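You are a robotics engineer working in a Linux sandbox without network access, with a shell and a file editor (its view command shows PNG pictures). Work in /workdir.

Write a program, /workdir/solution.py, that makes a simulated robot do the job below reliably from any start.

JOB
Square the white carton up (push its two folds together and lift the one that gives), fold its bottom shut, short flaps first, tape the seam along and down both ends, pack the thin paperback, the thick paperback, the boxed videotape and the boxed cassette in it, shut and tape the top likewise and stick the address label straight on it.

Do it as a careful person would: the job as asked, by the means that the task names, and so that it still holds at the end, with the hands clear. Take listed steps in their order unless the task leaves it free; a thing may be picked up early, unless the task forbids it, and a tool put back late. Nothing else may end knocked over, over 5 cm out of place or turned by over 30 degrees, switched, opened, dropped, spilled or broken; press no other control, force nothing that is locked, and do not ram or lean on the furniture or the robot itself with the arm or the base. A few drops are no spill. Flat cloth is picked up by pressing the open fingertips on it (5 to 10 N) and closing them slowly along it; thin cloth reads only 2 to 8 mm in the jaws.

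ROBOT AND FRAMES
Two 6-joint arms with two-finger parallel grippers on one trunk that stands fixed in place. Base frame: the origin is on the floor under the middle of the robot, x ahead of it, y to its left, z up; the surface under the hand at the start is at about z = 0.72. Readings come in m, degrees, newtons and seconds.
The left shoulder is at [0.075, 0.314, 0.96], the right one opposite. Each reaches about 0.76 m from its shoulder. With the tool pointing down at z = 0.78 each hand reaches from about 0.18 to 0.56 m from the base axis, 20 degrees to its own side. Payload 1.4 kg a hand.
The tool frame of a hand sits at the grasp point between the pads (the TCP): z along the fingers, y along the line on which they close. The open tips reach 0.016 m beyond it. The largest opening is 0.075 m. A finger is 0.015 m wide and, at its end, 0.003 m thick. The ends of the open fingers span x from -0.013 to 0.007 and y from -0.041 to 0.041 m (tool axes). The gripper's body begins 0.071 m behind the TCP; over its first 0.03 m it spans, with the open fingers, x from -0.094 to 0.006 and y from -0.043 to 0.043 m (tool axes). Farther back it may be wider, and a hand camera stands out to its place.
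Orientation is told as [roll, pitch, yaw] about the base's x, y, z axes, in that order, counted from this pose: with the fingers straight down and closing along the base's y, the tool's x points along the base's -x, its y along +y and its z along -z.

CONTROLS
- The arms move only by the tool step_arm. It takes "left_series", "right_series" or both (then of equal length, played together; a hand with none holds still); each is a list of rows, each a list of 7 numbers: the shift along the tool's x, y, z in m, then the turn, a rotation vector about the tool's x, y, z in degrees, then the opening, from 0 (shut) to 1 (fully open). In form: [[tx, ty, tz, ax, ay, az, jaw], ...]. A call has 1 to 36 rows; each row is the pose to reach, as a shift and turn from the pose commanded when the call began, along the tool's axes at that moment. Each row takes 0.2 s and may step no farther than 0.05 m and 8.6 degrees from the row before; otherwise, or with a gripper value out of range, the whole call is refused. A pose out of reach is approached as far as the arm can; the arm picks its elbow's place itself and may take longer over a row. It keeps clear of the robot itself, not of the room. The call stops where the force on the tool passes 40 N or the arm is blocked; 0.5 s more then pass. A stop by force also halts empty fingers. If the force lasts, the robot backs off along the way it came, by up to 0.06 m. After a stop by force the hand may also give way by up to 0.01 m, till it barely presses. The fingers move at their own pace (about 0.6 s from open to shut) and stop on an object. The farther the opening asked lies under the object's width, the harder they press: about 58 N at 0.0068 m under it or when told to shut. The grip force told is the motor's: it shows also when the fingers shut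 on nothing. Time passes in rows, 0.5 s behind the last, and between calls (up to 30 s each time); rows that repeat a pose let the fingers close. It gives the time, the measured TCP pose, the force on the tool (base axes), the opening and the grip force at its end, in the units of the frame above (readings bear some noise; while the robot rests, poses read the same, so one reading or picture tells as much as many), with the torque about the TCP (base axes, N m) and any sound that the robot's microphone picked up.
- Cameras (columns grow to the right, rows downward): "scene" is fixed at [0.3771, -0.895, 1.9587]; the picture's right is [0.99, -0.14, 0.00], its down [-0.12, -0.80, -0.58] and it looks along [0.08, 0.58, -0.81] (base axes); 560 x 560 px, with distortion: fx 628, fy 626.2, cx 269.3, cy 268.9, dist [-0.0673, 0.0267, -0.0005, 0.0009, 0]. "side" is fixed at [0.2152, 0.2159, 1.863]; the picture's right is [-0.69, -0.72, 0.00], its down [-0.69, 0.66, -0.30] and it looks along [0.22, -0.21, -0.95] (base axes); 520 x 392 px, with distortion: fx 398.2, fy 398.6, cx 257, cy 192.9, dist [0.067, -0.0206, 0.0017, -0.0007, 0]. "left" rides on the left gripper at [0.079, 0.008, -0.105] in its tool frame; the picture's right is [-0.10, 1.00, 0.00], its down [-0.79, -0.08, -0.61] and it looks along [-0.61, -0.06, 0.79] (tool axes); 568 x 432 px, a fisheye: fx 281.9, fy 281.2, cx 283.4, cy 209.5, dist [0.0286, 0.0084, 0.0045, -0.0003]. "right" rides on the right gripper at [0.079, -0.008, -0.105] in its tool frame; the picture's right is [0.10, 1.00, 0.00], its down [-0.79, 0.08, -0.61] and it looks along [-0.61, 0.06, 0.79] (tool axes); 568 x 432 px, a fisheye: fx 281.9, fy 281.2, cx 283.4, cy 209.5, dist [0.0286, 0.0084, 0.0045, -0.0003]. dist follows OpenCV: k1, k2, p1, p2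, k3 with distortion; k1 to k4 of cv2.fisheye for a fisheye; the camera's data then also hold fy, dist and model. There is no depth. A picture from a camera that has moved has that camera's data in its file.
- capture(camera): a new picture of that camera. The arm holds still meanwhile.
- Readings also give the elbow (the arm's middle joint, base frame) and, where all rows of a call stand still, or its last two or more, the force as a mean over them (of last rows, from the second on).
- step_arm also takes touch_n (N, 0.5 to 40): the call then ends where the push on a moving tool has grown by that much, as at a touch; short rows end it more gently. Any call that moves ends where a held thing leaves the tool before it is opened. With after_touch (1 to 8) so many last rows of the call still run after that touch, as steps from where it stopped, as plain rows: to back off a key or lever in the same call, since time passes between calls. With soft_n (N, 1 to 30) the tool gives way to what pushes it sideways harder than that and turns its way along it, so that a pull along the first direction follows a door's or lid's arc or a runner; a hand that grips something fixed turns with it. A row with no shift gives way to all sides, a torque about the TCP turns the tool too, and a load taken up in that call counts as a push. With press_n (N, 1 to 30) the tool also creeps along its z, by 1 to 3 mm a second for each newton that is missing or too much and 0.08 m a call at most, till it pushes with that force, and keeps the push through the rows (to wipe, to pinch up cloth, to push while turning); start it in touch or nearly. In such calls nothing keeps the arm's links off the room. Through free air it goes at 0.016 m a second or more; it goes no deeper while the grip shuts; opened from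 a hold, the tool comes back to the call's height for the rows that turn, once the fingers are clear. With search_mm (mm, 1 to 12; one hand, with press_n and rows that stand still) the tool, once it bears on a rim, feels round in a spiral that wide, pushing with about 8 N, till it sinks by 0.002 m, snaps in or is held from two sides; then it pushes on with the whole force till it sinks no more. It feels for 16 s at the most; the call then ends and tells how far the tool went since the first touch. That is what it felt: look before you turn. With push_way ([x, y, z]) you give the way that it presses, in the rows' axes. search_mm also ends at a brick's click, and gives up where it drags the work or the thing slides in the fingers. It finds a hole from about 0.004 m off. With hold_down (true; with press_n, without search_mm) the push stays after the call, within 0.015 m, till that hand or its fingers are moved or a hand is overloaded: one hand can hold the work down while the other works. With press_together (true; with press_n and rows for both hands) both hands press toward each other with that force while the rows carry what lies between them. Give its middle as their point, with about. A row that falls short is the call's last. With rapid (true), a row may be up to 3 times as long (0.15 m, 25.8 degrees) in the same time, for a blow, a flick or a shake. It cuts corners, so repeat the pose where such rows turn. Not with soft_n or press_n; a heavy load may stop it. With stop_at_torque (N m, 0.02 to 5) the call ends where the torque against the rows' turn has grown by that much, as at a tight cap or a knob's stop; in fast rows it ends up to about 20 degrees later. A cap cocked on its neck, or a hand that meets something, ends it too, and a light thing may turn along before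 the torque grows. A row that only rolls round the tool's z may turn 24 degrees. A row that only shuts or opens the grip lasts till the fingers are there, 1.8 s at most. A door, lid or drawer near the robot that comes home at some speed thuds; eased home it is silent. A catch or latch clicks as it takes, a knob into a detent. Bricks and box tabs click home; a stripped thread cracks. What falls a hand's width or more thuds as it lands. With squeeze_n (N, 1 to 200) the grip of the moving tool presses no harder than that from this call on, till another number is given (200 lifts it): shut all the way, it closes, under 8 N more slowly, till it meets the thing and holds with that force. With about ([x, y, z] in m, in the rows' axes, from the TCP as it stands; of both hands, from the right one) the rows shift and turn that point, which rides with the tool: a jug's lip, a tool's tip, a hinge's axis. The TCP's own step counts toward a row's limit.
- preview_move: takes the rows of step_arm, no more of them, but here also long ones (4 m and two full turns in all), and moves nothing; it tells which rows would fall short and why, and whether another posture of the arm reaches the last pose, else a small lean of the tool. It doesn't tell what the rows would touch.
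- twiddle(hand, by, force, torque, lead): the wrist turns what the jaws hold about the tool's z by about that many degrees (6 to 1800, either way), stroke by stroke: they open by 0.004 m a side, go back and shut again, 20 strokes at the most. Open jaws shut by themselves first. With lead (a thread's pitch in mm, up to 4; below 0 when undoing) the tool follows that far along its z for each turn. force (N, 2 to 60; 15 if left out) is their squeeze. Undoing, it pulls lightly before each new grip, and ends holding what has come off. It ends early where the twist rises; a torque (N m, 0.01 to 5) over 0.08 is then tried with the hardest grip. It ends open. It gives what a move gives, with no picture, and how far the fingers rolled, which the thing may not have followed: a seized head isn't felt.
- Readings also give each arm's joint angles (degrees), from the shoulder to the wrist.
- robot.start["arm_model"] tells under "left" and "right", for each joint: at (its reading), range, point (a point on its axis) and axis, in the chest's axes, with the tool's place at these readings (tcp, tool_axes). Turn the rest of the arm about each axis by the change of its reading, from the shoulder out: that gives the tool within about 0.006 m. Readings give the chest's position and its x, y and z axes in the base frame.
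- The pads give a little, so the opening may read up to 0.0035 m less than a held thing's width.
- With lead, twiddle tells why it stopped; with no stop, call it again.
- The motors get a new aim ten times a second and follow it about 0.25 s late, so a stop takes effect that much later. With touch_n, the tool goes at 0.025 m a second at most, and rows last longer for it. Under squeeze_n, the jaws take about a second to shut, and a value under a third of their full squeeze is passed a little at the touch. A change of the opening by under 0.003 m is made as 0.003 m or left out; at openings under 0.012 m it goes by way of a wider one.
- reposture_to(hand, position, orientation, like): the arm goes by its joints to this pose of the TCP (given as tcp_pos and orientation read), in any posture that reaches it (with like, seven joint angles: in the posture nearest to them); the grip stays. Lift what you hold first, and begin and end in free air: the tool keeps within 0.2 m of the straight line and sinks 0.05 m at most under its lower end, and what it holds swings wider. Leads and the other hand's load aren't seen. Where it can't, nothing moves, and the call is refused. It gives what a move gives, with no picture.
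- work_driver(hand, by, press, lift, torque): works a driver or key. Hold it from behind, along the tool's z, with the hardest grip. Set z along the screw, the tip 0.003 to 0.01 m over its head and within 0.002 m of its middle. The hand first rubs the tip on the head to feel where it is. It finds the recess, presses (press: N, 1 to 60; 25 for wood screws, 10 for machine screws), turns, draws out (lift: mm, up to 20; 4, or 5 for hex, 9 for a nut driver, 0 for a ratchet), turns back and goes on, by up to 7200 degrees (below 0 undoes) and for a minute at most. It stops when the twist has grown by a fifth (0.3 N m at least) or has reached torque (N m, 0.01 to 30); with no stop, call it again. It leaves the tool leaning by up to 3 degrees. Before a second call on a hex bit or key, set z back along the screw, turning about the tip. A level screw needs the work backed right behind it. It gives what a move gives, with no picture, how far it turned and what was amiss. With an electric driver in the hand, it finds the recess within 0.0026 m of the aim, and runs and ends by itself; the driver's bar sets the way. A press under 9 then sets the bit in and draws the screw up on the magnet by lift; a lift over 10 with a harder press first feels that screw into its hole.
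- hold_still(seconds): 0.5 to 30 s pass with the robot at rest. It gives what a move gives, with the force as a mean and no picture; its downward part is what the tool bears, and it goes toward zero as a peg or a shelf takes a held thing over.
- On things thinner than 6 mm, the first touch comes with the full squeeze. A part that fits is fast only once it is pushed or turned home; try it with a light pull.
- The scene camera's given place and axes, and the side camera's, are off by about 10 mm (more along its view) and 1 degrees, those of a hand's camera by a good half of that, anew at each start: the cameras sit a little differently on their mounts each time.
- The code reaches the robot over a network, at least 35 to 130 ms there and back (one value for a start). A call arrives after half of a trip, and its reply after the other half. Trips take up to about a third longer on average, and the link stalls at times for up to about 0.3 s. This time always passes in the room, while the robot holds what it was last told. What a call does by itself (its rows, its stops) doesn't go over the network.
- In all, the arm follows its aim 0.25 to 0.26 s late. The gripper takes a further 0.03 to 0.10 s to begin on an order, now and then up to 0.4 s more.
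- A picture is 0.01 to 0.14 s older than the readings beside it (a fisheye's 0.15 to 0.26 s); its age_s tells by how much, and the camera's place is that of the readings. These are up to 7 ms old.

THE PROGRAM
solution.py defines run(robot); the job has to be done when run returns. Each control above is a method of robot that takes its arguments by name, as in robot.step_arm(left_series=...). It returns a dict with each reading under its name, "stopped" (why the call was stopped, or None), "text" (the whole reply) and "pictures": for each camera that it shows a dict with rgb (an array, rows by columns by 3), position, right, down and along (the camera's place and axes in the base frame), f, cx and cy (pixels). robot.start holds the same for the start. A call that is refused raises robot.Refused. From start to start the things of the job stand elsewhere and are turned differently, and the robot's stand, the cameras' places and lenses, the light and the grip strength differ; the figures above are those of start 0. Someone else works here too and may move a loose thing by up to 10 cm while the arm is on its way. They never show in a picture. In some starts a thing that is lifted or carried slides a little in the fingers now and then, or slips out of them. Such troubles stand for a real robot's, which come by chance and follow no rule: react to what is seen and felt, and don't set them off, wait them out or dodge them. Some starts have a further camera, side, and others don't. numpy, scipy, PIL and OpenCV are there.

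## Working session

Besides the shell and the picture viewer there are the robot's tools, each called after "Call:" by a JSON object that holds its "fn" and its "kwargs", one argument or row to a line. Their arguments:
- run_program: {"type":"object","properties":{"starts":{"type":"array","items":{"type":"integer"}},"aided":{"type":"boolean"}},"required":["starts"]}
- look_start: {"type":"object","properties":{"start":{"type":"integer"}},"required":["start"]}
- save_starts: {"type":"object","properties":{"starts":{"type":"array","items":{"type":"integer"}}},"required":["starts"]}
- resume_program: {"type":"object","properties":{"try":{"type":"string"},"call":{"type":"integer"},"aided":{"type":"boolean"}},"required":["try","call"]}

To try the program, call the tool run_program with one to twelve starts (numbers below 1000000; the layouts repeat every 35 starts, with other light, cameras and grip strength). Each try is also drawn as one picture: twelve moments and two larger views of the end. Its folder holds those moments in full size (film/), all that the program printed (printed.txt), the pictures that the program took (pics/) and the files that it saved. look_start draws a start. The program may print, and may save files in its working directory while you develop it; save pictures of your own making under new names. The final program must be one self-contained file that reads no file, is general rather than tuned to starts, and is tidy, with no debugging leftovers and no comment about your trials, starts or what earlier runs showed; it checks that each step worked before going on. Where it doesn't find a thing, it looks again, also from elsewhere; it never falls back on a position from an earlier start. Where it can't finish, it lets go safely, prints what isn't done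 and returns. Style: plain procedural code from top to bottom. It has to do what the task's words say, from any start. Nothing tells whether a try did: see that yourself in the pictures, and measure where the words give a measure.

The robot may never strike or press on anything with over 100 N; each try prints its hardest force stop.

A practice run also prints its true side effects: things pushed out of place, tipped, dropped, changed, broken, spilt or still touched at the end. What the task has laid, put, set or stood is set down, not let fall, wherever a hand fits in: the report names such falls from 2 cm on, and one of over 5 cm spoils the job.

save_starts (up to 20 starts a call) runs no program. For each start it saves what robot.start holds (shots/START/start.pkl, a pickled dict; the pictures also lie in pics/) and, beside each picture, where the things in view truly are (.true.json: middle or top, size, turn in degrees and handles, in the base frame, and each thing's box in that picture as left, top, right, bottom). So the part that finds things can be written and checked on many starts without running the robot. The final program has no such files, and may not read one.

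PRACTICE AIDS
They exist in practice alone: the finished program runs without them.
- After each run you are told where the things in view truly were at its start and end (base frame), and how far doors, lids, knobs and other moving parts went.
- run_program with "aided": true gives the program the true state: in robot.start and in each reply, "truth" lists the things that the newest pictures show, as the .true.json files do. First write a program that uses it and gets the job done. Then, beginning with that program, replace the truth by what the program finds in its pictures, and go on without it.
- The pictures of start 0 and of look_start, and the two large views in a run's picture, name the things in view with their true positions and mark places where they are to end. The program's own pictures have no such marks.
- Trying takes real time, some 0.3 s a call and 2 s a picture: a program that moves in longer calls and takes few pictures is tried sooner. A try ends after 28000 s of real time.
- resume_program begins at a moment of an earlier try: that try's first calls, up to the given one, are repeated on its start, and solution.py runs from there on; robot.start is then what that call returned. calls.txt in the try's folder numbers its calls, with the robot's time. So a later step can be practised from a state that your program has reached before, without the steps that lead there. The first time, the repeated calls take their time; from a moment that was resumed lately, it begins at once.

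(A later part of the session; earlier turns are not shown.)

```bash
cd /workdir; cat src/things.py src/stand.py src/fold.py
```

```text
# ---------------------------------------------------------------- the things on the table

BOARD = [(0.728, "warm", 1.0, oblong(0, 0, 0.34, 0.27)), (0.728, "warm", -1.0, oblong(0, 0, 0.326, 0.256))]
RACK = [spine(name, item["slot"]) for name, item in ITEMS.items()]
HANDLE = 0.757


def standing(spot, parts):
    """Boxes (x, y, length, width, top) that stand on the table round a spot (place, turn)."""
    R = rot(EZ, spot[1])
    return [box(spot[0] + R @ vec(x, y, (top - TABLE) / 2), (length, width, top - TABLE), R) for x, y, length, width, top in parts]


def put(name, spot):
    """Notes where a thing stands, and the room that it takes."""
    S[name] = spot[:2]
    if name in ITEMS:
        length, width, height = ITEMS[name]["size"]
        parts = [(0, 0, length, width, RACK_FLOOR + height)]
    else:
        parts = {"gun": [(0, 0, 0.124, 0.025, 0.77), (0.06, 0, 0.025, 0.07, 0.786), (0.129, 0.027, 0.106, 0.06, 0.786),
                         (0.129, 0.027, 0.06, 0.106, 0.786), (0.205, -0.018, 0.085, 0.06, 0.786)],
                 "label": [(0.026, 0, 0.12, 0.118, 0.803)], "board": [(0, 0, 0.34, 0.27, 0.728)],
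                 "rack": [(0, 0, 0.205, 0.2, 0.75)]}[name]
    S["room"][name] = standing(spot, parts)
    if name == "label":
        S["room"][name].append(box(spot[0] + 0.082 * EZ, (0.114, 0.076, 0.004), rot(EZ, spot[1])))


def beside(spot, x, y, z=0.0):
    return spot[0] + rot(EZ, spot[1]) @ vec(x, y, z)


def put_carton(c):
    S["carton"], S["room"]["carton"] = c, panels(c)


def table_limits(cams):
    """Notes the table's near edge, and walls off what stands behind the bare table."""
    xs, ys = np.arange(0.15, 0.95, 0.01), np.arange(-0.4, 0.41, 0.05)
    points = xs[:, None, None] * EX + ys[:, None] * EY + TABLE * EZ
    votes = np.zeros(points.shape[:2], np.float32)
    for cam in cams:
        if cam["name"] in HANDS:
            red, seen = sample(cam, cv2.blur(paint(cam, "red"), (3, 3)), project(cam, points))
            votes += seen & (red - S[cam["name"]]["cast"] @ vec(1, -1, 0) < -0.13)
    covered = np.abs((points - S["carton"]["at"]) @ S["carton"]["R"])
    bare = (votes >= 2) | ((covered[..., 0] < 0.19) & (covered[..., 2] < 0.14))
    bare = bare & np.roll(bare, 1, 0)
    far = np.where(bare.any(0), xs[::-1][bare[::-1].argmax(0)], 0.6)
    S["room"]["far"] = [box((x + 0.105, y, TABLE + 0.17), (0.2, 0.05, 0.34)) for x, y in zip(far, ys) if x < 0.85]
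    S["edge"] = float(np.median(xs[(votes >= 2).argmax(0)][np.abs(ys) < 0.26]))


def colour_casts(cams):
    """Takes each camera's idea of white from the flat carton."""
    c = S["carton"]
    points = c["at"] + np.stack(np.meshgrid(np.linspace(-0.15, 0.15, 8), [0.005], np.linspace(-0.1, 0.1, 8)), -1)[0] @ c["R"].T
    for name in {cam["name"] for cam in cams}:
        samples = [sample(cam, cam["rgb"], project(cam, points)) for cam in cams if cam["name"] == name]
        colours = np.log(np.vstack([values[seen] for values, seen in samples] + [[(200, 200, 200)]]) + 8.0)
        S[name]["cast"] = np.clip(np.median(colours - colours.mean(1, keepdims=True), 0), -0.12, 0.12)


def viewpoint(h, target, sideways=0, least=0.3):
    """A way point from which a hand's camera sees a target clear of the fingers."""
    azimuth = heading(target - S[h]["shoulder"]) + sideways
    best = (-1, None)
    for far in least + np.arange(0, 0.21, 0.04):
        for tilt in range(-20, 46, 5):
            R = rot(EZ, azimuth) @ rot(EY, -tilt) @ DOWN
            way = (target - R @ (far * unit((-0.35, 0, 0.94)) + S[h]["mount"][0]), R, 1.0)
            merit = min(ease(h, [way]), 0.03) - 0.01 * far - 1e-5 * tilt
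            best = max(best, (merit, way), key=lambda b: b[0])
    return best[1]


def view(h, target, sideways=0, least=0.3):
    travel(h, viewpoint(h, target, sideways, least), rest=1)
    return look(h)


def aside(*hands):
    """Takes hands to their own sides, from where their cameras see the middle of the table."""
    for h in hands:
        side = (1, -1)[h == "right"]
        travel(h, (vec(0.3, side * 0.2, 1.0), rot(EZ, -40 * side) @ rot(EY, -30) @ DOWN, S[h]["jaw"]))
        if S[h]["unsure"]:
            renew(h)


def pictures(*hands):
    """New pictures of the fixed cameras and of these hands' cameras."""
    return [look(name) for name in S["fixed"] + list(hands)]


SHAPES = {"flat carton": (FLAT, 0.07), "gun": (GUN, 0.045), "label": (LABEL, 0.15), "board": (BOARD, 0.045), "rack": (RACK, 0.11)}


def spot_of(name, cams, centre, reach, yaw=0, turn=180, hands=HANDS):
    """Where a thing is; if it doesn't stand out in the pictures, the hands look for it from other sides."""
    shapes, enough = SHAPES[name]
    for h, sideways in [(h, sideways) for sideways in (0, 30, -30) for h in hands] + [(None, 0)]:
        at, found, contrast = find(cams, shapes, centre, reach, yaw, turn)
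        log("   find", name, at[:2].round(3), round(found, 1), round(contrast, 2))
        if contrast > enough:
            return at, wrapped(found)
        if h:
            cams, reach = cams + [view(h, vec(*centre[:2], TABLE), sideways)], max(reach, 0.15)
    raise Trouble(f"the {name} is not found")


def has_moved(name, spot, cams):
    """Whether a thing stands out much better somewhere else than where it was."""
    here = contrast_at(cams, SHAPES[name][0], spot[0], 0.008, spot[1] + vec(-3, 0, 3), 0.004)[2]
    return contrast_at(cams, SHAPES[name][0], spot[0], 0.12, spot[1] + np.arange(-30, 31, 3), 0.004)[2] > 1.25 * here


def put_rack(spot):
    put("rack", spot)
    for name in S.setdefault("racked", list(ITEMS)):
        put(name, (beside(spot, 0, ITEMS[name]["slot"]), spot[1]))


def find_things():
    for _ in range(2):
        cams = survey()
        if calibrate(cams):
            break
    put_carton(lying(*spot_of("flat carton", cams, (0.5, 0.05), 0.3), 2))
    colour_casts(cams)
    table_limits(cams)
    put("board", spot_of("board", cams, (0.47, -0.36), 0.2, 0, 45, ["right"]))
    put("gun", spot_of("gun", cams, S["board"][0], 0.2, hands=["right"]))
    put("label", spot_of("label", cams, S["board"][0], 0.2, S["board"][1], 90, ["right"]))
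    put_rack(spot_of("rack", cams, (0.5, 0.35), 0.28, hands=["left"]))


# ---------------------------------------------------------------- keeping track of the carton

WORK, FACING = (0.44, -0.03, 130), (0.41, -0.02, 86)


def apart(a, b, near, turn):
    """Whether two states of the carton differ by more than a distance or a turn."""
    return np.linalg.norm(a["at"] - b["at"]) > near or abs(wrapped(heading(a["R"][:, 0]) - heading(b["R"][:, 0]))) > turn


def best_fit(cams, guesses, **freedom):
    """The guess that fits the pictures best, near by or else farther off."""
    fits = [fit_carton(cams, guesses[0], **freedom)]
    if fits[0]["seen"] < 0.65:
        fits += [search_carton(cams, guess) for guess in guesses]
    return max(fits, key=lambda fit: fit["seen"])


def watch(*hands, flaps=None):
    """Looks at the carton without moving, and tells whether it is where it was."""
    old = S["carton"]
    if flaps is not None:
        old["flaps"][0] = flaps
    new = best_fit(pictures(*hands), [old])
    if new["seen"] > 0.5:
        put_carton(new)
    return new["seen"] > 0.4 and not apart(old, new, 0.014, 6)


def locate(*others):
    """Takes both hands aside and finds the carton, as it was last told or as one of the other guesses."""
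    guesses = [S["carton"], *others]
    aside(*HANDS)
    cams = pictures(*HANDS)
    for sideways in (0, 25, -25, None):
        c = best_fit(cams, guesses, shift=0.03, turn=10, shear=6)
        if c["seen"] > 0.45:
            return put_carton(c)
        if sideways is None:
            raise Trouble("the carton is not found")
        log("   locate again", c["seen"])
        cams = []
        for h in HANDS:
            cams.append(view(h, guesses[0]["at"], sideways, 0.34))
            aside(h)
        cams += pictures()


def approach(**ways):
    """Takes hands to way points by the carton, and makes sure that it is still there."""
    for h, way in ways.items():
        travel(h, way)
    old = S["carton"]
    if not watch(*[h for h in HANDS if h not in ways]):
        raise Again("the carton was moved")
    put_carton(old)


# ---------------------------------------------------------------- standing the carton up

def upright(x, y, azimuth, like):
    """A carton like the given one, standing on the end that is not worked on."""
    below = FLAP if like["flaps"][1].max() < 45 else CARD
    return carton(vec(x, y, TABLE + below + HIGH / 2), rot(EZ, azimuth), like["shear"], like["flaps"])


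def carton_balls(c):
    return np.c_[rims(c).reshape(-1, 3)[::3], np.zeros(256)]


def work_spot(c, wish=WORK):
    """The carton standing where both hands can work on it."""
    things = obstacles("table", "carton")

    def merit(x):
        return min(gap(carton_balls(upright(*x, c)), things), 0.025) - np.abs(x - wish) @ (0.3, 0.2, 0.002)
    return upright(*search(merit, [wish], (0.01, 0.015, 2), 40)[0], c)


def stand_up():
    """Takes the lying carton by its upper long flap, carries it hanging, sets its far edge down and tips it over that edge."""
    locate()
    c = S["carton"]
    goal = work_spot(c)
    turn = wrapped(heading(-goal["R"][:, 0]) - heading(c["R"][:, 0]))
    foot = vec(0, -WIDE / 2 - CARD, TABLE - goal["at"][2])
    first, last = c["at"] + c["R"] @ foot, goal["at"] + goal["R"] @ (foot * vec(1, -1, 1))

    def posed(tilt, bend=0.0):
        s = min(1.0, tilt / 55)
        R = rot(EZ, turn * s * s) @ rot(c["R"][:, 0], -tilt) @ c["R"]
        edge = first + (last - first) * s * (2 - s) + np.interp(tilt, (0, 25, 55, 62), (0, 0.015, 0.012, 0.001)) * EZ
        return carton(edge - R @ foot, R, c["shear"], c["flaps"] + np.array([[0, -bend * (1 - s), 0, 0], [0] * 4]))

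    def grip(x, tilt):
        now = posed(tilt, x[2])
        hinge, along, up, out = flap(now, 1, now["flaps"][0, 1])
        return hinge + 0.045 * up + x[0] * along + out * CARD / 2, axes(-cosd(x[1]) * up - sind(x[1]) * along, y=out), 0.0

    def before(x, back):
        p, R, _ = grip(x, 0)
        return p - 0.018 * R[:, 1] - back * R[:, 2], R, 1.0

    def merit(x):
        ways = [before(x, 0.07)] + [grip(x, tilt) for tilt in (0, 30, 55, 90)]
        return min(ease("left", ways, "carton"), 0.025) - np.abs(x - (0.03, 40, 28)) @ (0.1, 2e-4, 4e-4)
    x, room = search(merit, [(0.03, 40, 28)], (0.015, 8, 4), 40)
    log("   stand", x, room, goal["at"], heading(goal["R"][:, 0]), min(gap(carton_balls(posed(t)), obstacles("table", "carton")) for t in range(0, 91, 6)))
    approach(left=before(x, 0.08))
    go(left=before(x, 0), right=(S["right"]["aim"][0] + vec(0, -0.17, 0.04),), step=0.015, rest=1)
    p, R, _ = grip(x, 0)
    go(left=[(p - share * 0.018 * R[:, 1], R, jaw) for share, jaw in ((0.6, 0.6), (0.3, 0.3), (0, 0.1), (0, 0))], rest=2, squeeze_n=200)
    log("   width", S["left"]["width"])
    go(left=[grip(x, tilt) for tilt in (10, 20, 30, 40, 48, 55, 62, 70, 80, 90)], step=0.02, turn=5, rest=2)
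    p, R, _ = grip(x, 90)
    go(left=[(p, R, 0.2), (p, R, 0.4), (p, R, 0.4), (p - 0.08 * R[:, 2],)], step=0.02)
    put_carton(goal)
    locate(c)
    check("stood")
    if S["carton"]["R"][2, 2] < 0.9:
        raise Again("the carton is not stood up")


# ---------------------------------------------------------------- folding an end shut

def rim_at(d=0.0, m=0.0, z=0.0):
    """A point told from the middle of the carton's upper rim, along and across the seam."""
    c = S["carton"]
    return c["at"] + c["R"] @ vec(d, m, HIGH / 2 + z)


def on_flap(k, angle, up_by, off=0.0, clear=0.0):
    hinge, along, up, out = flap(S["carton"], k, angle)
    return hinge + up_by * up + (off if k in (0, 3) else -off) * along + (CARD + clear) * out


def pinch(k, angle, lean, off, up_by, jaw):
    """The way point at which the fingers straddle a flap, leaning in its plane toward the robot."""
    _, along, up, out = flap(S["carton"], k, angle)
    along = along if k in (0, 3) else -along
    return on_flap(k, angle, up_by, off, -CARD / 2), axes(-cosd(lean) * up - sind(lean) * along, x=cosd(lean) * along - sind(lean) * up), jaw


def tilted(yaw, along, across):
    """Tool axes that lean along and across the seam."""
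    R = S["carton"]["R"]
    return axes(-R @ vec(math.tan(math.radians(along)), math.tan(math.radians(across)), 1), x=R @ rot(EZ, yaw) @ EX)


def short_pinch(k, angle, up_by=0.068, jaw=0.0):
    return pinch(k, angle, 32, -0.002, up_by, jaw)


def take_flap(h, k, ways, squeeze):
    """Pinches a flap; ways gives the way points before it and round it for the flap's angle."""
    for _ in range(3):
        before, there = ways(S["carton"]["flaps"][0, k])
        go(**{h: [before, there]}, step=0.02, rest=1)
        settle(times=k % 2, **{h: there})
        go(**{h: (None, None, 0)}, rest=2, squeeze_n=squeeze)
        log("   flap", k, S[h]["width"])
        if 0.001 < S[h]["width"] < 0.012:
            return S["carton"]["flaps"][0, k]
        go(**{h: [there] * 3 + [before]})
        watch(*HANDS)
    raise Trouble("a flap is not gripped")


def crease_short(k):
    """The right hand bends a short flap in till it stays aslant, and keeps hold of it."""
    def ways(angle):
        return short_pinch(k, angle, 0.125, 0.6), short_pinch(k, angle, jaw=0.6)
    approach(right=ways(S["carton"]["flaps"][0, k])[0])
    angle = take_flap("right", k, ways, 40)
    go(right=[short_pinch(k, a) for a in (10, 20, 30, 40) if a > angle] + [short_pinch(k, 50)], rest=10)
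    go(right=[short_pinch(k, a) for a in (37, 24)], rest=1)
    S["carton"]["flaps"][0, k] = 24


def crease_near_flap():
    bring(WORK)
    crease_short(0)
    go(right=[short_pinch(0, 24, jaw=0.3), short_pinch(0, 24, jaw=0.6), short_pinch(0, 24, 0.125, 0.6)])


def fold_short_flaps(depth):
    """Ends with the right hand's open fingertips holding both short flaps down by this depth."""
    crease_short(2)
    watch("left"); check("creased 2")

    def push(angle, force, clear=0.0):
        way = finger(on_flap(0, angle, np.interp(angle, (30, 60, 100), (0.06, 0.056, 0.048)), 0, clear),
                     tilted(0, np.interp(angle, (30, 95), (42, 55)), 0), 0)
        return leaning("left", way, -force * flap(S["carton"], 0, angle)[3])

    def bear(force):
        return leaning("left", finger(on_flap(0, 106, 0.044), tilted(0, 74, 0), 0), -force * EZ, rim_at(0.105))
    travel("left", push(20, 0, 0.025))
    go(left=[push(*step) for step in ((25, 0), (40, 2), (55, 3.5), (70, 4.5), (85, 5.5), (100, 6))] + [bear(6), moved(bear(13), -0.004 * EZ)], step=0.012)
    watch(flaps=(100, 0, 24, 0)); check("bear", ["left"])

    def press(angle, lean, force, off=0.0, jaw=0.6):
        R, out = short_pinch(2, lean)[1], flap(S["carton"], 2, angle)[3]
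        return leaning("right", finger(on_flap(2, angle, 0.056, off, 0.0023), R, jaw, np.sign(R[:, 1] @ flap(S["carton"], 2, lean)[3])), -force * out)
    go(right=[press(26, 24, 0, 0, jaw) for jaw in (0.2, 0.4, 0.6)] + [press(*step) for step in (
        (40, 24, 2), (55, 20, 3.5), (70, 14, 5, 0.005), (85, 7, 5, 0.01), (100, 0, 5, 0.012), (120, 0, 5, 0.012))], step=0.012, rest=15)
    watch(flaps=(100, 0, 110, 0)); check("pressed", ["right"])
    go(right=[plug(-0.006, 0.6, -0.035), plug(-0.006, 0.8, -0.018), plug(-0.006, 1, -0.003)], step=0.008)
    watch(); check("slid", ["right"])
    settle(right=plug(-0.006))
    go(right=moved(S["right"]["aim"] + (1,), (0.006 - depth) * EZ))
    go(left=[moved(bear(0), 0.02 * EZ), finger(rim_at(0.1, 0, 0.04), tilted(0, 55, 0), 0), finger(rim_at(0.16, 0, 0.05), tilted(0, 55, 0), 0)])
    watch(); check("plugged", ["right"])


def plug(z, jaw=1.0, d=0.0, m=0.018):
    return finger(rim_at(d, m, z), tilted(90, 0, 22), jaw)


def crease_long(k, plugged=False):
    """Bends a long flap over the short ones till it stays aslant; a right hand that holds these down draws out meanwhile."""
    lean = next((lean for lean in (76, 73, 70) if solve("left", *pinch(k, 78, lean, 0.104, 0.058, 0)[:2])[1] > 0), 67)

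    def way(angle, jaw=0.0, off=0.104):
        return pinch(k, angle, lean, off, 0.058, jaw)
    if not plugged:
        approach(left=way(S["carton"]["flaps"][0, k], 0.5, 0.17))
    angle = take_flap("left", k, lambda a: (way(a, 0.5, 0.17), way(a, 0.5)), 200)
    go(left=[way(a) for a in (10, 20, 30, 40) if a > angle] + [way(54)])
    if plugged:
        go(right=[plug(0), plug(0.03, 0.5, 0, 0.024), plug(0.1, 0, 0, 0.048)])
        aside("right")
    go(left=[way(a) for a in (62, 70, 78)])
    log("   lean", lean); snap(); check("78", ["left"])
    note(S["robot"].hold_still(seconds=15))
    go(left=[way(a) for a in (66, 55, 44)] + [way(44, 0.4)] * 2 + [way(44, 0.4, 0.175)])
    S["carton"]["flaps"][0, [0, 2, k]] = 88, 88, 40
    put_carton(S["carton"])


def fold_three_flaps(depth):
    bring(WORK, 0.03, 7); check("creased 0")
    fold_short_flaps(depth)
    crease_long(3, True)


def crease_long_flaps():
    """Creases the long flaps till both lean in so far that one open hand spans the gap."""
    for least in (34, 34, 33, 31, 29):
        bring(WORK, 0.035, 6); check("creased")
        k = min((1, 3), key=lambda k: S["carton"]["flaps"][0, k])
        if S["carton"]["flaps"][0, k] > least:
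            return
        crease_long(k)
    raise Trouble("a long flap doesn't stay bent")


def hold_shut():
    crease_long_flaps()
    approach(left=on_both(44, 0 * EZ, 0.055, 0.15))
    go(left=on_both(44, 0 * EZ, 0.055))
    reach_to("left", on_both(44, 0 * EZ, 0.02), 1)
    go(left=[on_both(angle, -force * EZ) for angle, force in ((44, 0), (55, 4), (66, 9), (78, 14), (90, 18))], step=0.012)
    watch("right", flaps=(90, 88, 90, 88)); check("held", ["left"])
    _, across, height = (finger_now("left") - rim_at()) @ S["carton"]["R"]
    if abs(across) > 0.006 or height > 0.012:
        go(left=[on_both(44, 0 * EZ), on_both(44, 0 * EZ, 0.055)])
        S["carton"]["flaps"][0, 1::2] = 40
        raise Again("the long flaps are not both held down")


def on_both(angle, force, above=0.0, d=0.05):
    """The left hand with a fingertip on each long flap."""
    jaw = min(1.0, (0.0768 - 0.053 * sind(angle)) / 0.04)
    return leaning("left", finger(rim_at(d, 0, 0.053 * cosd(angle) + 0.003 + above), tilted(0, 60, 0), jaw), force)
```

```bash
cd /workdir; cat src/gun.py src/tape.py src/turn.py
```

```text
# ---------------------------------------------------------------- handling the tape gun

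ROLL, ROLLER = vec(0.13, 0.027, 0.0235), vec(0.234, -0.033, 0.002)
GUN_BALLS = np.vstack([line((-0.05, 0, 0), (0.05, 0, 0), 6, 0.014), line((0.16, -0.02, 0), (0.228, -0.022, 0), 4, 0.025)]
                      + [[0.129 + 0.025 * cosd(a), 0.027 + 0.025 * sind(a), 0, 0.029] for a in range(0, 360, 45)])


def gun_grip(x, slope, side):
    """A hand's pose in the gun's frame; side is -1 where the hand's camera is over the tape roll."""
    return vec(x, 0, -0.004), axes((cosd(slope), 0, -sind(slope)), y=side * EY)


PLAIN_GRIP, TAPING_GRIP = gun_grip(0.018, 90, 1), gun_grip(0.04, 88, -1)


def over_gun(spot, grip, lift=0.0, jaw=0.0):
    R = rot(EZ, spot[1])
    return spot[0] + R @ grip[0] + (HANDLE - TABLE + lift) * EZ, R @ grip[1], jaw


def gun_balls(spot, lift=0.0):
    return np.c_[GUN_BALLS[:, :3] @ rot(EZ, spot[1]).T + spot[0] + (HANDLE - TABLE + lift) * EZ, GUN_BALLS[:, 3]]


def parking():
    """A place on the board where the gun lies turned so far that the hand can also take it the other way round."""
    board, things = S["board"], obstacles("table", "gun", "board")

    def spot(x):
        return beside(board, x[0], x[1]), board[1] + x[2]

    def merit(x):
        rests = vec((0.1, 0.02), (0.15, 0.02)) @ rot(EZ, x[2])[:2, :2].T + x[:2]
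        ways = [over_gun(spot(x), grip, lift, 0.6) for grip in (PLAIN_GRIP, TAPING_GRIP) for lift in (0, 0.06)]
        return min(gap(gun_balls(spot(x)), things), ease("right", ways, "table", "gun", "board"), (vec(0.165, 0.13) - np.abs(rests)).min(),
                   0.02 if x[2] > 0 else 0.015)
    starts = [(x, y, yaw) for x, y in ((-0.19, -0.03), (-0.19, 0.0), (-0.17, 0.02)) for yaw in (35, 50, 65, 80)]
    starts += [(x, y, yaw) for x, y in ((0, 0.1), (0.04, 0.1), (-0.04, 0.12)) for yaw in (-50, -65, -80)]
    x, room = search(merit, starts, (0.015, 0.015, 6), 200)
    log("   parking", x, room)
    return spot(x)


def hold_gun(at, R):
    """Notes the hand's pose in the frame of the gun that it holds."""
    S["grip"] = at, R
    S["right"].update(load=[np.c_[(GUN_BALLS[:, :3] - at) @ R, GUN_BALLS[:, 3]]], weight=(4.5, (vec(0.11, 0.01, 0) - at) @ R))


def see_gun():
    """Notes how far the gun has slid and tipped in the fingers, by the edges of its tape roll in the hand's camera."""
    cam, hand, (at, R) = look("right"), S["right"], S["grip"]
    cam["hidden"][:] = 0
    warm = np.clip(cv2.GaussianBlur(paint(cam, "warm"), (0, 0), 1.5), 0, 0.7)
    rings = ROLL + vec(0.0392, 0.0368, 0.0548, 0.0572)[:, None, None] * np.array([(cosd(a), sind(a), 0) for a in range(100, 261, 4)])

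    def merit(x):
        values, seen = sample(cam, warm, project(cam, hand["p"] + (rings - at - (x[0], x[1], 0)) @ rot(EY, x[2]) @ R @ hand["R"].T))
        return ((values[::2] - values[1::2]) * (seen[::2] & seen[1::2])).mean()
    x, contrast = search(merit, [(x / 1000, 0, pitch) for x in range(-24, 9, 2) for pitch in range(-24, 7, 2)], (0.001, 0.001, 0.7), 200)
    log("   see gun", np.round(x * (1000, 1000, 1), 1), contrast, hand["width"])
    if contrast > 0.2:
        hold_gun(at + x[0] * EX, rot(EY, x[2]) @ R)


def room_at_gun(spot, grip):
    return ease("right", [over_gun(spot, grip, lift, 0.64) for lift in (0, 0.04)], "table", "board", "gun")


def drag_gun(shift):
    """Slides the gun with the fingertips pressed on the middle of its tape roll."""
    hub, R = beside(S["gun"], *ROLL[:2], 0.786 - TABLE), rot(EZ, S["gun"][1]) @ rot(EY, -15) @ DOWN
    travel("right", finger(hub + 0.03 * EZ, R, 0))
    reach_to("right", finger(hub + 0.008 * EZ, R, 0))
    go(right=[leaning("right", finger(hub + part * shift, R, 0), 8 * part * unit(shift) - 12 * EZ) for part in (0, 0.3, 1)], step=0.008, rest=1)
    show("dragged", ["right"])
    go(right=[(S["right"]["p"], R), (S["right"]["p"] + 0.05 * EZ,)])
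    put("gun", (S["gun"][0] + shift, S["gun"][1]))


def take_gun(grip):
    """Grips the gun's handle, and notes how the gun lies in the hand."""
    hand = S["right"]
    for _ in range(6):
        old = S["gun"]
        travel("right", over_gun(old, grip, 0.1, 1.0), rest=1)
        put("gun", spot_of("gun", pictures("right"), old[0], 0.12, old[1], 40, ["right"]))
        at, yaw = spot = S["gun"]
        log("   room at gun", room_at_gun(spot, grip))
        if grip is TAPING_GRIP and room_at_gun(spot, grip) < 0:
            raise Again("the tape gun lies the wrong way")
        if np.linalg.norm(at - old[0]) > 0.02 or abs(wrapped(yaw - old[1])) > 8:
            continue
        if room_at_gun(spot, grip) < 0:
            drag_gun(max((rot(EZ, a) @ vec(0.03, 0, 0) for a in range(0, 360, 30)), key=lambda shift: room_at_gun((at + shift, yaw), grip)))
            continue
        for lift in (0.04, 0.0):
            reach_to("right", over_gun(spot, grip, lift, 0.64))
        go(right=(None, None, 0), rest=2, squeeze_n=200)
        x, _, z = (hand["p"] - at - (HANDLE - TABLE) * EZ) @ rot(EZ, yaw)
        if 0.016 < hand["width"] < 0.028 and z < 0.006:
            hold_gun(vec(x, 0, z), axes((hand["R"][:, 2] @ rot(EZ, yaw)) * vec(1, 0, 1), y=grip[1][:, 1]))
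            S.setdefault("gun's place", spot)
            del S["room"]["gun"]
            tg("taken")
            return
        let_go("right", 0.6, 0.08 * EZ)
    raise Trouble("the tape gun is not gripped")


def lay_gun(spot):
    go(right=[over_gun(spot, S["grip"], 0.025), over_gun(spot, S["grip"], -0.002)], step=0.008, rest=1)
    let_go("right", 0.6, 0.1 * EZ)
    put("gun", spot)


def shift_gun(to):
    """Carries the gun from where it lies to another place on the board."""
    take_gun(PLAIN_GRIP)
    at, yaw = S["gun"]
    spots = [(at + t * (to[0] - at), yaw + t * wrapped(to[1] - yaw)) for t in np.linspace(0, 1, 7)]
    lift = max((0.025, 0.09), key=lambda z: min(ease("right", [over_gun(spot, S["grip"], z) for spot in spots[1:-1]], "table", "board"), 0.008))
    go(right=[over_gun(spot, S["grip"], lift) for spot in spots], step=0.02)
    snap("right"); tg("carried %g" % lift)
    lay_gun(to)


def recover_gun():
    """Looks for the gun below the hand from which it has slipped."""
    if "gun" not in S["room"]:
        hand, (at, R) = S["right"], S["grip"]
        R = hand["R"] @ R.T
        below = (hand["p"] - R @ at) * vec(1, 1, 0) + TABLE * EZ
        put("gun", spot_of("gun", pictures() + [view("right", below)], below, 0.25, hands=["right"]))


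def park_gun():
    recover_gun()
    if "parking" not in S:
        S["parking"] = parking()
    if room_at_gun(S["gun"], TAPING_GRIP) < 0.003:
        shift_gun(S["parking"])


def fetch_gun():
    take_gun(TAPING_GRIP)
    go(right=over_gun(S["gun"], S["grip"], 0.1), step=0.02, rest=1)
    see_gun(); tg("lifted")


def return_gun():
    recover_gun()
    shift_gun(S["gun's place"])


# ---------------------------------------------------------------- taping

ON_WALL, ON_TOP = LONG / 2 + CARD + 0.012, CARD + 0.012


def gun_way(d, z, slant):
    """The way point that puts the roller's middle at a point by the rim; the handle leans by slant along the seam."""
    seam, _, up = S["carton"]["R"].T
    x, y = -up * cosd(slant) - seam * sind(slant), -seam * cosd(slant) + up * sind(slant)
    R = np.column_stack([x, y, np.cross(x, y)])
    return rim_at(d, 0, z) + R @ (S["grip"][0] - ROLLER), R @ S["grip"][1], 0.0


def roller_now():
    hand, c = S["right"], S["carton"]
    return (hand["p"] + hand["R"] @ S["grip"][1].T @ (ROLLER - S["grip"][0]) - rim_at()) @ c["R"]


def roll(*steps, left=None, step=0.008):
    """Leads the roller through steps (d, z, slant, push along the seam, push upward), and tells what was heard.
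    What the roller then lacks, other than toward the card that it presses on, is added to later steps."""
    R, ways = S["carton"]["R"], []
    for d, z, slant, along, up in steps:
        ways.append(leaning("right", moved(gun_way(d, z, slant), R @ S["trim"]), R @ vec(along, 0, up), rim_at(d, 0, z)))
    reply = go(right=ways, left=left, step=step, turn=6, rest=1)
    if reply["stopped"]:
        raise Trouble("the tape gun was stopped: " + reply["stopped"])
    lack = (vec(d, 0, z) - roller_now()) * (along == 0, 1, up == 0)
    S["trim"] = np.clip(S["trim"] + np.clip(0.7 * lack, -0.008, 0.008), -0.02, 0.02)
    if along == up == 0:
        see_gun()
    report(steps[-1])
    return reply["text"].partition("heard:")[2]


def side_hold(x, force, above=0.0):
    """The left hand bearing on the far long flap, clear of the gun's track."""
    R = axes(S["carton"]["R"] @ rot(EZ, x[1]) @ vec(sind(x[2]), 0, -cosd(x[2])), x=-EZ) @ rot(EZ, x[3])
    return leaning("left", finger(rim_at(x[0], -0.062, CARD + above), R, 0), force)


def best_side_hold():
    track = ((0.02, ON_TOP, 5), (0.11, ON_TOP, 25), (0.14, 0.02, 45), (0.14, 0, 62), (ON_WALL, -0.055, 62), (ON_WALL, -0.055, 30))
    gun = np.vstack([arm_balls("right", *gun_way(*point))[::2] for point in track])

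    def merit(x):
        ways = [side_hold(x, 0 * EZ), side_hold(x, -14 * EZ)]
        room = min(between(arm_balls("left", *way)[::2], gun) for way in ways)
        return min(room, ease("left", ways, "carton"), 0.04) - np.abs(x - (0.04, 145, 60, -60)) @ (0.1, 2e-5, 1e-4, 2e-5)
    x, room = search(merit, [(0.06, 145, 60, -60)], (0.02, 12, 6, 15), 60)
    log("   side hold", x, room)
    return x


def tape_seam():
    """Lays one strip up the far end, along the seam and down the near end."""
    seam, S["trim"] = S["carton"]["R"][:, 0], np.zeros(3)
    hold = lambda push: on_both(90, -18 * EZ - push * seam)
    travel("right", gun_way(-0.175, -0.045, -64))
    see_gun()
    roll((-0.145, -0.055, -64, 0, 0))
    roll((-ON_WALL, -0.055, -64, 0, 0), (-ON_WALL, -0.055, -64, 4, 0), left=[hold(0), hold(3)])
    roll((-ON_WALL, -0.025, -64, 4, 0))
    roll((-ON_WALL, 0.003, -62, 3.5, 0))
    roll((-0.135, 0.008, -60, 0, 0), (-0.13, 0.03, -40, 0, 0), (-0.102, 0.033, 0, 0, 0), left=hold(0), step=0.015)
    for d in (-0.1, -0.092, -0.084):
        roll((d, 0.033, 0, 0, 0), (d, ON_TOP, 0, 0, 0), (d, ON_TOP, 0, 0, -4))
        if roller_now()[0] > -0.112:
            break
        roll((-0.125, 0.035, 0, 0, 0))
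    for d in (-0.07, -0.03, 0.015):
        roll((d, ON_TOP, 3, 0, -4))
    x = best_side_hold()
    go(left=[on_both(90, 0 * EZ, 0.01, 0.085), on_both(90, 0 * EZ, 0.035, 0.13)])
    travel("left", side_hold(x, 0 * EZ, 0.035))
    go(left=[side_hold(x, 0 * EZ, 0.004), side_hold(x, -14 * EZ)], step=0.012, rest=1)
    watch(); check("hold", ["left"]); mark("hold")
    for d, slant in ((0.06, 12), (0.11, 20)):
        roll((d, ON_TOP, slant, 0, -4))
    roll((0.112, 0.028, 24, 0, 0), (0.138, 0.022, 48, 0, 0), (0.14, -0.014, 64, 0, 0), step=0.015)
    roll((ON_WALL, -0.014, 64, 0, 0), (ON_WALL, -0.014, 64, -4, 0), left=[side_hold(x, -14 * EZ), side_hold(x, -14 * EZ + 2.5 * seam)])
    for z in (-0.035, -0.055):
        roll((ON_WALL, z, 64, -4, 0))
    roll((ON_WALL, -0.055, 48, -3, 0), (ON_WALL, -0.055, 28, -3, 0))
    roll((0.15, -0.05, 30, 0, 0), (0.145, 0.04, 20, 0, 0), (-0.04, 0.08, 0, 0, 0), left=side_hold(x, -14 * EZ), step=0.02)
    go(left=[side_hold(x, 0 * EZ, 0.01), side_hold(x, 0 * EZ, 0.06)])
    travel("right", over_gun(S["parking"], S["grip"], 0.07))
    see_gun()
    lay_gun(S["parking"])
    locate(); check("off")


# ---------------------------------------------------------------- turning the carton between both hands

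def end_grip(h, x, c, clear=0.0, force=0.0):
    """A hand's shut fingertips at the middle of an end wall; x tells how it is toed in, pitched and rolled."""
    side = (1, -1)[h == "right"]
    d, m, u = c["R"].T
    R = axes(-side * sind(x[0]) * d - cosd(x[0]) * (cosd(x[1]) * u + sind(x[1]) * m), x=d) @ rot(EZ, x[2] - 90)
    return leaning(h, finger(c["at"] + side * (LONG / 2 + CARD + 0.002 + clear) * d - 0.008 * u, R, 0), -side * force * d)


def tipped(c, goal, tip, s, lift=0.0):
    """The standing carton, part of its way to (x, y, azimuth), where it is tipped toward the robot by an angle."""
    R = rot(EZ, (goal[2] - heading(c["R"][:, 0])) * min(1, 1.6 * s)) @ rot(c["R"][:, 0], tip * s) @ c["R"]
    at = c["at"] + (goal - c["at"]) * s * (2 - s)
    at[2] = TABLE + lift - R[2] @ vec(0, -WIDE / 2 - CARD, TABLE - c["at"][2])
    return carton(at, R, c["shear"], c["flaps"])


def best_carry(c, goal, tip, pitch, lift):
    """A place near the goal for the carton, and the two hands' grips on the way there."""
    wish, things = vec(*goal, 36, pitch, 0, 36, pitch, 0), obstacles("table", "carton")

    def merit(x):
        path = [tipped(c, x[:3], tip, s, lift) for s in (0.3, 0.6, 1)]
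        least = min(0.02, min(gap(carton_balls(now), things) for now in path), x[0] - 0.1 - S["edge"], (min(x[3], x[6]) - 22) / 250)
        for h, grip in zip(HANDS, (x[3:6], x[6:])):
            ways = [end_grip(h, grip, now) for now in path] + [end_grip(h, grip, now, 0.02) for now in (c, path[-1])]
            least = min(least, ease(h, ways, "carton"))
        return least - np.abs(x - wish) @ (0.06, 0.06, 2e-4, 1e-4, 5e-5, 3e-4, 1e-4, 5e-5, 3e-4)
    x, room = search(merit, [wish], (0.012, 0.015, 4, 4, 6, 4, 4, 6, 4), 120)
    log("   carry", np.round(x, 3), room)
    return x[:3], dict(left=x[3:6], right=x[6:])


def carry(goal, tip, pitch, lift):
    """Takes the standing carton between both hands, turns it, tips it by an angle and sets it down."""
    c = S["carton"]
    goal, grips = best_carry(c, goal, tip, pitch, lift)
    end = tipped(c, goal, tip, 1)

    def both(*steps):
        return {h: [end_grip(h, grips[h], *step) for step in steps] for h in HANDS}
    approach(**{h: ways[0] for h, ways in both((c, 0.025)).items()})
    go(**both((c, 0.004), (c,), (c, 0, 7)), step=0.007, rest=1)
    check("squeezed", HANDS)
    go(**both(*[(tipped(c, goal, tip, s, lift), 0, 7) for s in np.linspace(0, 1, 9)], (tipped(c, goal, tip, 1, -0.003), 0, 7)), step=0.015, turn=5)
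    go(**both((end,), (end, 0.02)), step=0.012)
    put_carton(carton(end["at"], end["R"] * vec(-1, 1, -1), 90, c["flaps"][::-1]) if tip else end)
    locate(*[c][:tip])
    check("carried")


def bring(wish, near=0.025, turn=4):
    """Finds the standing carton, and carries it to a place unless it is there."""
    locate()
    for k in range(3):
        goal = work_spot(S["carton"], wish)
        if not apart(S["carton"], goal, near + 0.01 * k, turn + 3 * k):
            return
        carry((*goal["at"][:2], heading(goal["R"][:, 0])), 0, 40, 0.003)


def lay_down():
    bring(WORK, 0.04, 10)
    carry((0.45, 0, 90), 90, 76, 0.014)
    if S["carton"]["R"][2, 2] > 0.5:
        raise Again("the carton is not turned over")
```

```bash
cd /workdir; cat src/pack.py src/label.py
```

```text
# ---------------------------------------------------------------- taking items from the rack

def item_balls(name):
    """Points round both faces of an item, from its middle."""
    ring = np.array([(x, y, z) for x in (-1, -0.5, 0, 0.5, 1) for y in (-1, 1) for z in (-1, -0.33, 0.33, 1) if 1 in (abs(x), abs(z))])
    return ring * ITEMS[name]["size"] / 2


def item_grip(name, lean, from_end=0.03, depth=None):
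    """The left hand's pose in an item's frame: on its spine, leaning toward its far end."""
    length, _, height = ITEMS[name]["size"]
    R = axes((-sind(lean), 0, -cosd(lean)), x=EX)
    return vec(from_end - length / 2, 0, height / 2 - (depth or ITEMS[name]["depth"])) - R @ FINGER_END, R


def holding(pose, grip, jaw=0.0):
    return pose[0] + pose[1] @ grip[0], pose[1] @ grip[1], jaw


def held_pose(grip):
    R = S["left"]["R"] @ grip[1].T
    return S["left"]["p"] - R @ grip[0], R


def raised(pose, lift):
    return pose[0] + lift * EZ, pose[1]


def in_rack(name, rack, side=0):
    item = ITEMS[name]
    return beside(rack, 0, item["slot"], RACK_FLOOR - TABLE + item["size"][2] / 2), rot(EZ, rack[1] + side)


def best_grip(name, racks, grips):
    """The side and the grip that suit an item at these places of the rack, and the degrees of room that they leave the joints."""
    def room(side, grip):
        return min(solve("left", *holding(raised(in_rack(name, rack, side), z), grip)[:2])[1] for rack in racks for z in (0, 0.03))
    return max(((side, grip, min(10.0, float(room(side, grip)))) for grip in grips for side in (0, 180)), key=lambda choice: choice[2])


def packing_grip(name, rack):
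    return best_grip(name, [rack], [item_grip(name, lean) for lean in (33, 36, 40)])


def see_rack():
    """Finds the rack anew by the items that are still in it."""
    SHAPES["rack"] = [spine(name, ITEMS[name]["slot"]) for name in S["racked"]], 0.04 * len(S["racked"])
    for _ in range(3):
        old = S["rack"]
        middle = np.mean([in_rack(name, old)[0] for name in S["racked"]], 0)
        cams = [view("left", middle + 0.03 * EZ, 0, 0.28)] + pictures()
        put_rack(spot_of("rack", cams, old[0], 0.12, old[1], 45, ["left"]))
        if np.linalg.norm(S["rack"][0] - old[0]) < 0.04:
            break


def grip_item(name, side, grip, wary=True):
    """Grips an item in the rack, and gives the hand's pose in its frame; None if the item isn't there."""
    thick, hand, rack, pose = ITEMS[name]["size"][1], S["left"], S["rack"], in_rack(name, S["rack"], side)
    jaw = (thick + 0.02) / 0.075
    travel("left", holding((pose[0] + pose[1] @ vec(0.02, 0, 0.07), pose[1]), grip, jaw), rest=1)
    cams = pictures("left")
    at, yaw, contrast = find(cams, SHAPES["rack"][0], rack[0], 0.12, rack[1], 30)
    log("   hover", name, np.round(1000 * (at - rack[0]) @ pose[1]), yaw - rack[1], contrast)
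    if wary and (np.linalg.norm(at - rack[0]) > 0.012 or abs(yaw - rack[1]) > 7):
        return None
    S.setdefault("spines", {})[name] = lettering(cams[-1], name, pose)[0]
    go(left=[holding(raised(pose, z), grip, jaw) for z in (0.04, 0.005)], step=0.015, rest=1)
    settle(times=5, left=holding(pose, grip, jaw))
    go(left=(None, None, 0), rest=2, squeeze_n=200)
    log("   gripped", name, hand["width"], np.round(1000 * (pose[1].T @ (hand["p"] - pose[0]) - grip[0])), np.round(rotvec(pose[1].T @ hand["R"] @ grip[1].T)))
    if abs(hand["width"] - thick + 0.001) < 0.003:
        return (hand["p"] - pose[0]) @ pose[1] * vec(1, 0, 1), axes(hand["R"][:, 2] @ pose[1] * vec(1, 0, 1), x=EX)
    go(left=[(None, None, jaw)] * 2 + [holding(raised(pose, 0.07), grip, jaw)])
    return None


def place_for_rack(names, home):
    """The place nearest to its own at which the rack offers these items to the left hand."""
    things = obstacles("table", "rack", *ITEMS)
    for size, turn, pull in sorted((abs(pull) / 0.05 + (turn / 20) ** 2, turn, pull) for turn in range(-20, 21, 5) for pull in np.arange(-12, 13) / 100):
        spot = beside(home, 0, pull), home[1] + turn
        corners = np.array([(*beside(spot, x, y, 0.02), 0) for x in (-0.1, 0, 0.1) for y in (-0.1, 0, 0.1)])
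        if all(packing_grip(name, spot)[2] > (7 if size else 3) for name in names) and (size == 0 or gap(corners, things) > 0.01):
            return spot
    return home


def move_rack(to, wary):
    """Drags the rack by the videotape."""
    name, start = "boxed videotape", S["rack"]
    side, grip, _ = best_grip(name, [start, to], [item_grip(name, lean, 0.095, 0.033) for lean in (15, 25, 5, 35, -5)])
    grip = grip_item(name, side, grip, wary)
    if grip:
        first, last = held_pose(grip), in_rack(name, to, side)
        across = last[1][:, 1] * ((last[0] - first[0]) @ last[1][:, 1])
        force, twist, n = 5 * across / max(np.linalg.norm(across), 0.01), 0.0, 2 + int(np.linalg.norm(across) / 0.015)
        for k in range(1, n + 4):
            at, R = blend(first, last, min(1.0, k / n))
            go(left=leaning("left", holding((at + 0.005 * EZ, rot(EZ, twist) @ R), grip), force, at - 0.04 * EZ), step=0.008, turn=3, rest=1)
            now = held_pose(grip)
            lack, lag = (at - now[0]) @ R[:, 1], rotvec(R @ now[1].T)[2]
            force, twist = R[:, 1] * np.clip(force @ R[:, 1] + 200 * lack, -16, 16), np.clip(twist + 0.7 * lag, -14, 14)
            log("   drag", np.round(1000 * (at - now[0]) @ R), np.round(rotvec(R @ now[1].T) @ R), np.round(force, 1), twist, S["left"]["width"])
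            if k >= n and abs(lack) < 0.004 and abs(lag) < 3:
                break
        pose = vec(*now[0][:2], first[0][2]), rot(EZ, heading(now[1][:, 0]))
        go(left=[holding(pose, grip, jaw) for jaw in (0, 0, 0.62, 0.62, 0.62)] + [holding(raised(pose, 0.07), grip, 0.62)], step=0.015)
        put_rack(to)
        S["rack moved"] = True
    see_rack()
    ti("moved"); log(S["rack"], to)


def offer(names):
    """Brings the rack to where these items can be taken, as near to its own place as can be."""
    see_rack()
    for k in range(4):
        if not S.get("rack moved"):
            S["rack's place"] = S["rack"]
        to = place_for_rack(names, S["rack's place"])
        near = np.linalg.norm(to[0] - S["rack"][0]) < 0.025 and abs(wrapped(to[1] - S["rack"][1])) < 12
        if near and all(packing_grip(name, S["rack"])[2] > 3 for name in names):
            return
        move_rack(to, k == 0)


def in_hand(name, grip):
    """The grip as the hand's camera shows it."""
    cam, (at, R), tip = look("left"), held_pose(grip), finger_now("left")
    cam["hidden"][:] = 0
    same = recognise(cam, name, [(at, R)], 2)[1]
    poses = [(tip + R @ (rot(EY, pitch) @ ((at - tip) @ R) + z * EZ), R @ rot(EY, pitch)) for pitch in range(-10, 25, 2) for z in np.arange(-6, 3) / 500]
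    pose, likeness = recognise(cam, name, poses, 6)
    log("   in hand", same, likeness, np.round(1000 * (pose[0] - at) @ R), np.round(rotvec(R.T @ pose[1])))
    return grip


# ---------------------------------------------------------------- packing

OVER_FLAPS = HIGH + FLAP + 0.014


def in_carton(name, d, m, lift, pitch=0.0, tilt=0.0):
    """An item's pose with its lowest corner that far over the carton's floor."""
    R = rot(EX, tilt) @ rot(EY, pitch)
    return rim_at(d, m, CARD - HIGH + lift + np.abs(R[2]) @ ITEMS[name]["size"] / 2), S["carton"]["R"] @ R


def lead(grip, poses, step=0.015):
    """Leads the held item through poses; what it then lacks is added to later poses."""
    shift, turn = S["trim"]
    reply = go(left=[holding((at + shift, turned(turn) @ R), grip) for at, R in poses], step=step, turn=5, rest=1)
    at, R = held_pose(grip)
    S["trim"] = np.clip(shift + 0.7 * (poses[-1][0] - at), -0.015, 0.015), np.clip(turn + 0.7 * rotvec(poses[-1][1] @ R.T), -5, 5)
    Rc = S["carton"]["R"]
    log("   L", S["robot"].n, "want", np.round(1000 * (poses[-1][0] - rim_at(0, 0, CARD - HIGH)) @ Rc), "err", np.round(1000 * (at - poses[-1][0]) @ Rc), np.round(rotvec(R @ poses[-1][1].T) @ Rc, 1), "F", np.round(S["left"]["force"] @ Rc), "w", S["left"]["width"])
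    return reply


def take_item(name):
    """Lifts an item out of the rack, and gives the hand's pose in its frame."""
    hand = S["left"]
    for k in range(4):
        grip = grip_item(name, *packing_grip(name, S["rack"])[:2], k == 0)
        if grip:
            break
        see_rack()
    else:
        raise Trouble(f"the {name} is not gripped")
    points, pose = (item_balls(name) - grip[0]) @ grip[1], held_pose(grip)
    hand.update(load=[np.c_[points, np.zeros(len(points))]], weight=(ITEMS[name]["weight"], -grip[0] @ grip[1]))
    del S["room"][name]
    S["racked"].remove(name)
    back = unit((hand["shoulder"] - pose[0]) * vec(1, 1, 0)) @ pose[1][:, 0] * pose[1][:, 0]
    go(left=[holding(raised(pose, 0.04), grip), holding((pose[0] + 0.15 * EZ + 0.05 * back, pose[1]), grip)], step=0.02, rest=1)
    return in_hand(name, grip)


def pack(name):
    """Stands an item in the carton beside the others, and shoves them up to the far wall with it."""
    (length, thick, _), (first, last, low, end, tilt) = ITEMS[name]["size"], ITEMS[name]["lane"]
    bring(WORK, 0.02, 7)
    grip = take_item(name)
    camera = (grip[0] + grip[1] @ WRIST[-1, :3])[0] + WRIST[-1, 3]
    d, pitch = (length / 2 - camera) / 2, 47 - heading(-grip[1][::-2, 2])

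    def at(m, *lifts):
        return [in_carton(name, np.interp(z, (0.09, OVER_FLAPS), (d, d / 2)), m, z, np.interp(z, (0.06, OVER_FLAPS), (0, pitch)), tilt) for z in lifts]
    for _ in range(3):
        travel("left", holding(at(first, OVER_FLAPS)[0], grip), rest=1)
        if watch("right"):
            break
    check("over"); in_hand(name, grip); ti("over", [name], 1); log("      held", np.round(1000 * (held_pose(grip)[0] - rim_at(0, 0, CARD - HIGH)) @ S["carton"]["R"]), round(rotvec(S["carton"]["R"].T @ held_pose(grip)[1])[1])); mark("over")
    S["trim"] = np.zeros(3), np.zeros(3)
    for lifts in ([OVER_FLAPS], (0.16, 0.12), (0.09, 0.06), [low]):
        lead(grip, at(first, *lifts))
    lead(grip, at(last, low, max(end, 0.006)), 0.006)
    lead(grip, at(last, end), 0.006)
    jaw = (thick + 0.01) / 0.075
    let_go("left", jaw)
    go(left=[holding(pose, grip, jaw) for pose in at(last, 0.03, 0.06)], step=0.015, rest=1)
    cam = look("left"); ti("off", [n for n in ITEMS if n not in S["racked"]], 1)
    middle, R = in_carton(name, d, last, 0)
    pose, likeness = recognise(cam, name, [(middle, R @ rot(EZ, turn)) for turn in np.arange(-8, 8.1, 2)], 25)
    log("      inside", np.round(1000 * (pose[0] - rim_at()) @ R), round(heading((R.T @ pose[1])[:, 0])), likeness)
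    go(left=[holding(pose, grip, jaw) for pose in at(last / 2, 0.11, 0.16)])


def pack_next():
    name = S["racked"][0]
    if len(S["racked"]) % 2 == 0:
        offer(S["racked"][:2])
    pack(name)


# ---------------------------------------------------------------- the label

LABEL_TOP, LANE = 0.803, 0.02


def label_pinch(at, way, x, jaw=0.0):
    """The right hand pinching the label's end at a point while the label runs a level way; x is its slope and its skew."""
    return finger(at, axes(cosd(x[0]) * way - sind(x[0]) * EZ, y=EZ) @ rot(EY, x[1]), jaw)


def take_label():
    """Peels the label off the feeder."""
    old = S["label"]
    put("label", spot_of("label", pictures() + [view("right", old[0] + 0.083 * EZ)], old[0], 0.12, old[1], 40, ["right"]))
    spot, way = S["label"], rot(EZ, S["label"][1]) @ EX
    log("   label", spot); tl()

    def pinch_at(x, back, up, jaw=0.0):
        return label_pinch(beside(spot, -0.043 - back, 0, LABEL_TOP - TABLE + 0.004 + up), way, x, jaw)

    def merit(x):
        ways = [pinch_at(x, 0.035, 0.01, 0.5), pinch_at(x, 0, 0, 0.5), pinch_at(x, 0, 0.09)]
        return min(ease("right", ways, "label"), 0.022) - np.abs(x - (28, 0)) @ (4e-4, 3e-4)
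    x, room = search(merit, [(28, 0)], (6, 10), 40)
    log("   pinch", x, room)
    travel("right", pinch_at(x, 0.035, 0.01, 0.5), rest=1)
    reach_to("right", pinch_at(x, 0.025, 0.005, 0.5))
    reach_to("right", pinch_at(x, 0, 0, 0.5))
    go(right=(None, None, 0), rest=2, squeeze_n=200)
    del S["room"]["label"][1]
    go(right=[pinch_at(x, 0, 0.07), pinch_at(x, 0, 0.13)], step=0.01); snap("right"); snap(); tl()
    return x[1]


def rub(d, m, force=0.0, above=0.0, jaw=0.0):
    """The left hand's fingertips on the carton's top."""
    return leaning("left", finger(rim_at(d, m, CARD + above), tilted(0, 35, 0), jaw), -force * EZ)


def stick_label():
    bring(FACING, 0.04, 10)
    skew = take_label()
    mark("peeled")

    def held(d, z, jaw=0.0):
        return label_pinch(rim_at(d, LANE, CARD + z), S["carton"]["R"][:, 0], (30, skew), jaw)
    for _ in range(3):
        travel("right", held(-0.025, 0.11), rest=1)
        if watch("left"):
            break
    for d, z in ((-0.025, 0.085), (-0.025, 0.05), (-0.035, 0.025), (-0.044, 0.006)):
        reach_to("right", held(d, z), 1)
    snap("left"); snap(); tl(1)
    travel("left", rub(0.03, LANE, 0, 0.03))
    go(left=[rub(0.03, LANE), rub(0.03, LANE, 5)], step=0.01, rest=2)
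    go(right=[held(-0.044, 0.011, 0.17)] * 3 + [held(-0.08, 0.014, 0.17)], step=0.008)
    aside("right")
    go(left=[rub(0.03, LANE), rub(0.03, LANE, 0, 0.025)])
    for jaw in (0, 0.65):
        go(left=[rub(-0.06, LANE, 0, 0.025, jaw)], rest=1)
        go(left=[rub(-0.06, LANE, 0, 0, jaw), rub(-0.06, LANE, 6, 0, jaw), rub(0.065, LANE, 6, 0, jaw), rub(0.065, LANE, 0, 0.025, jaw)], step=0.01)
    locate(); check("labelled"); tl(1)
```

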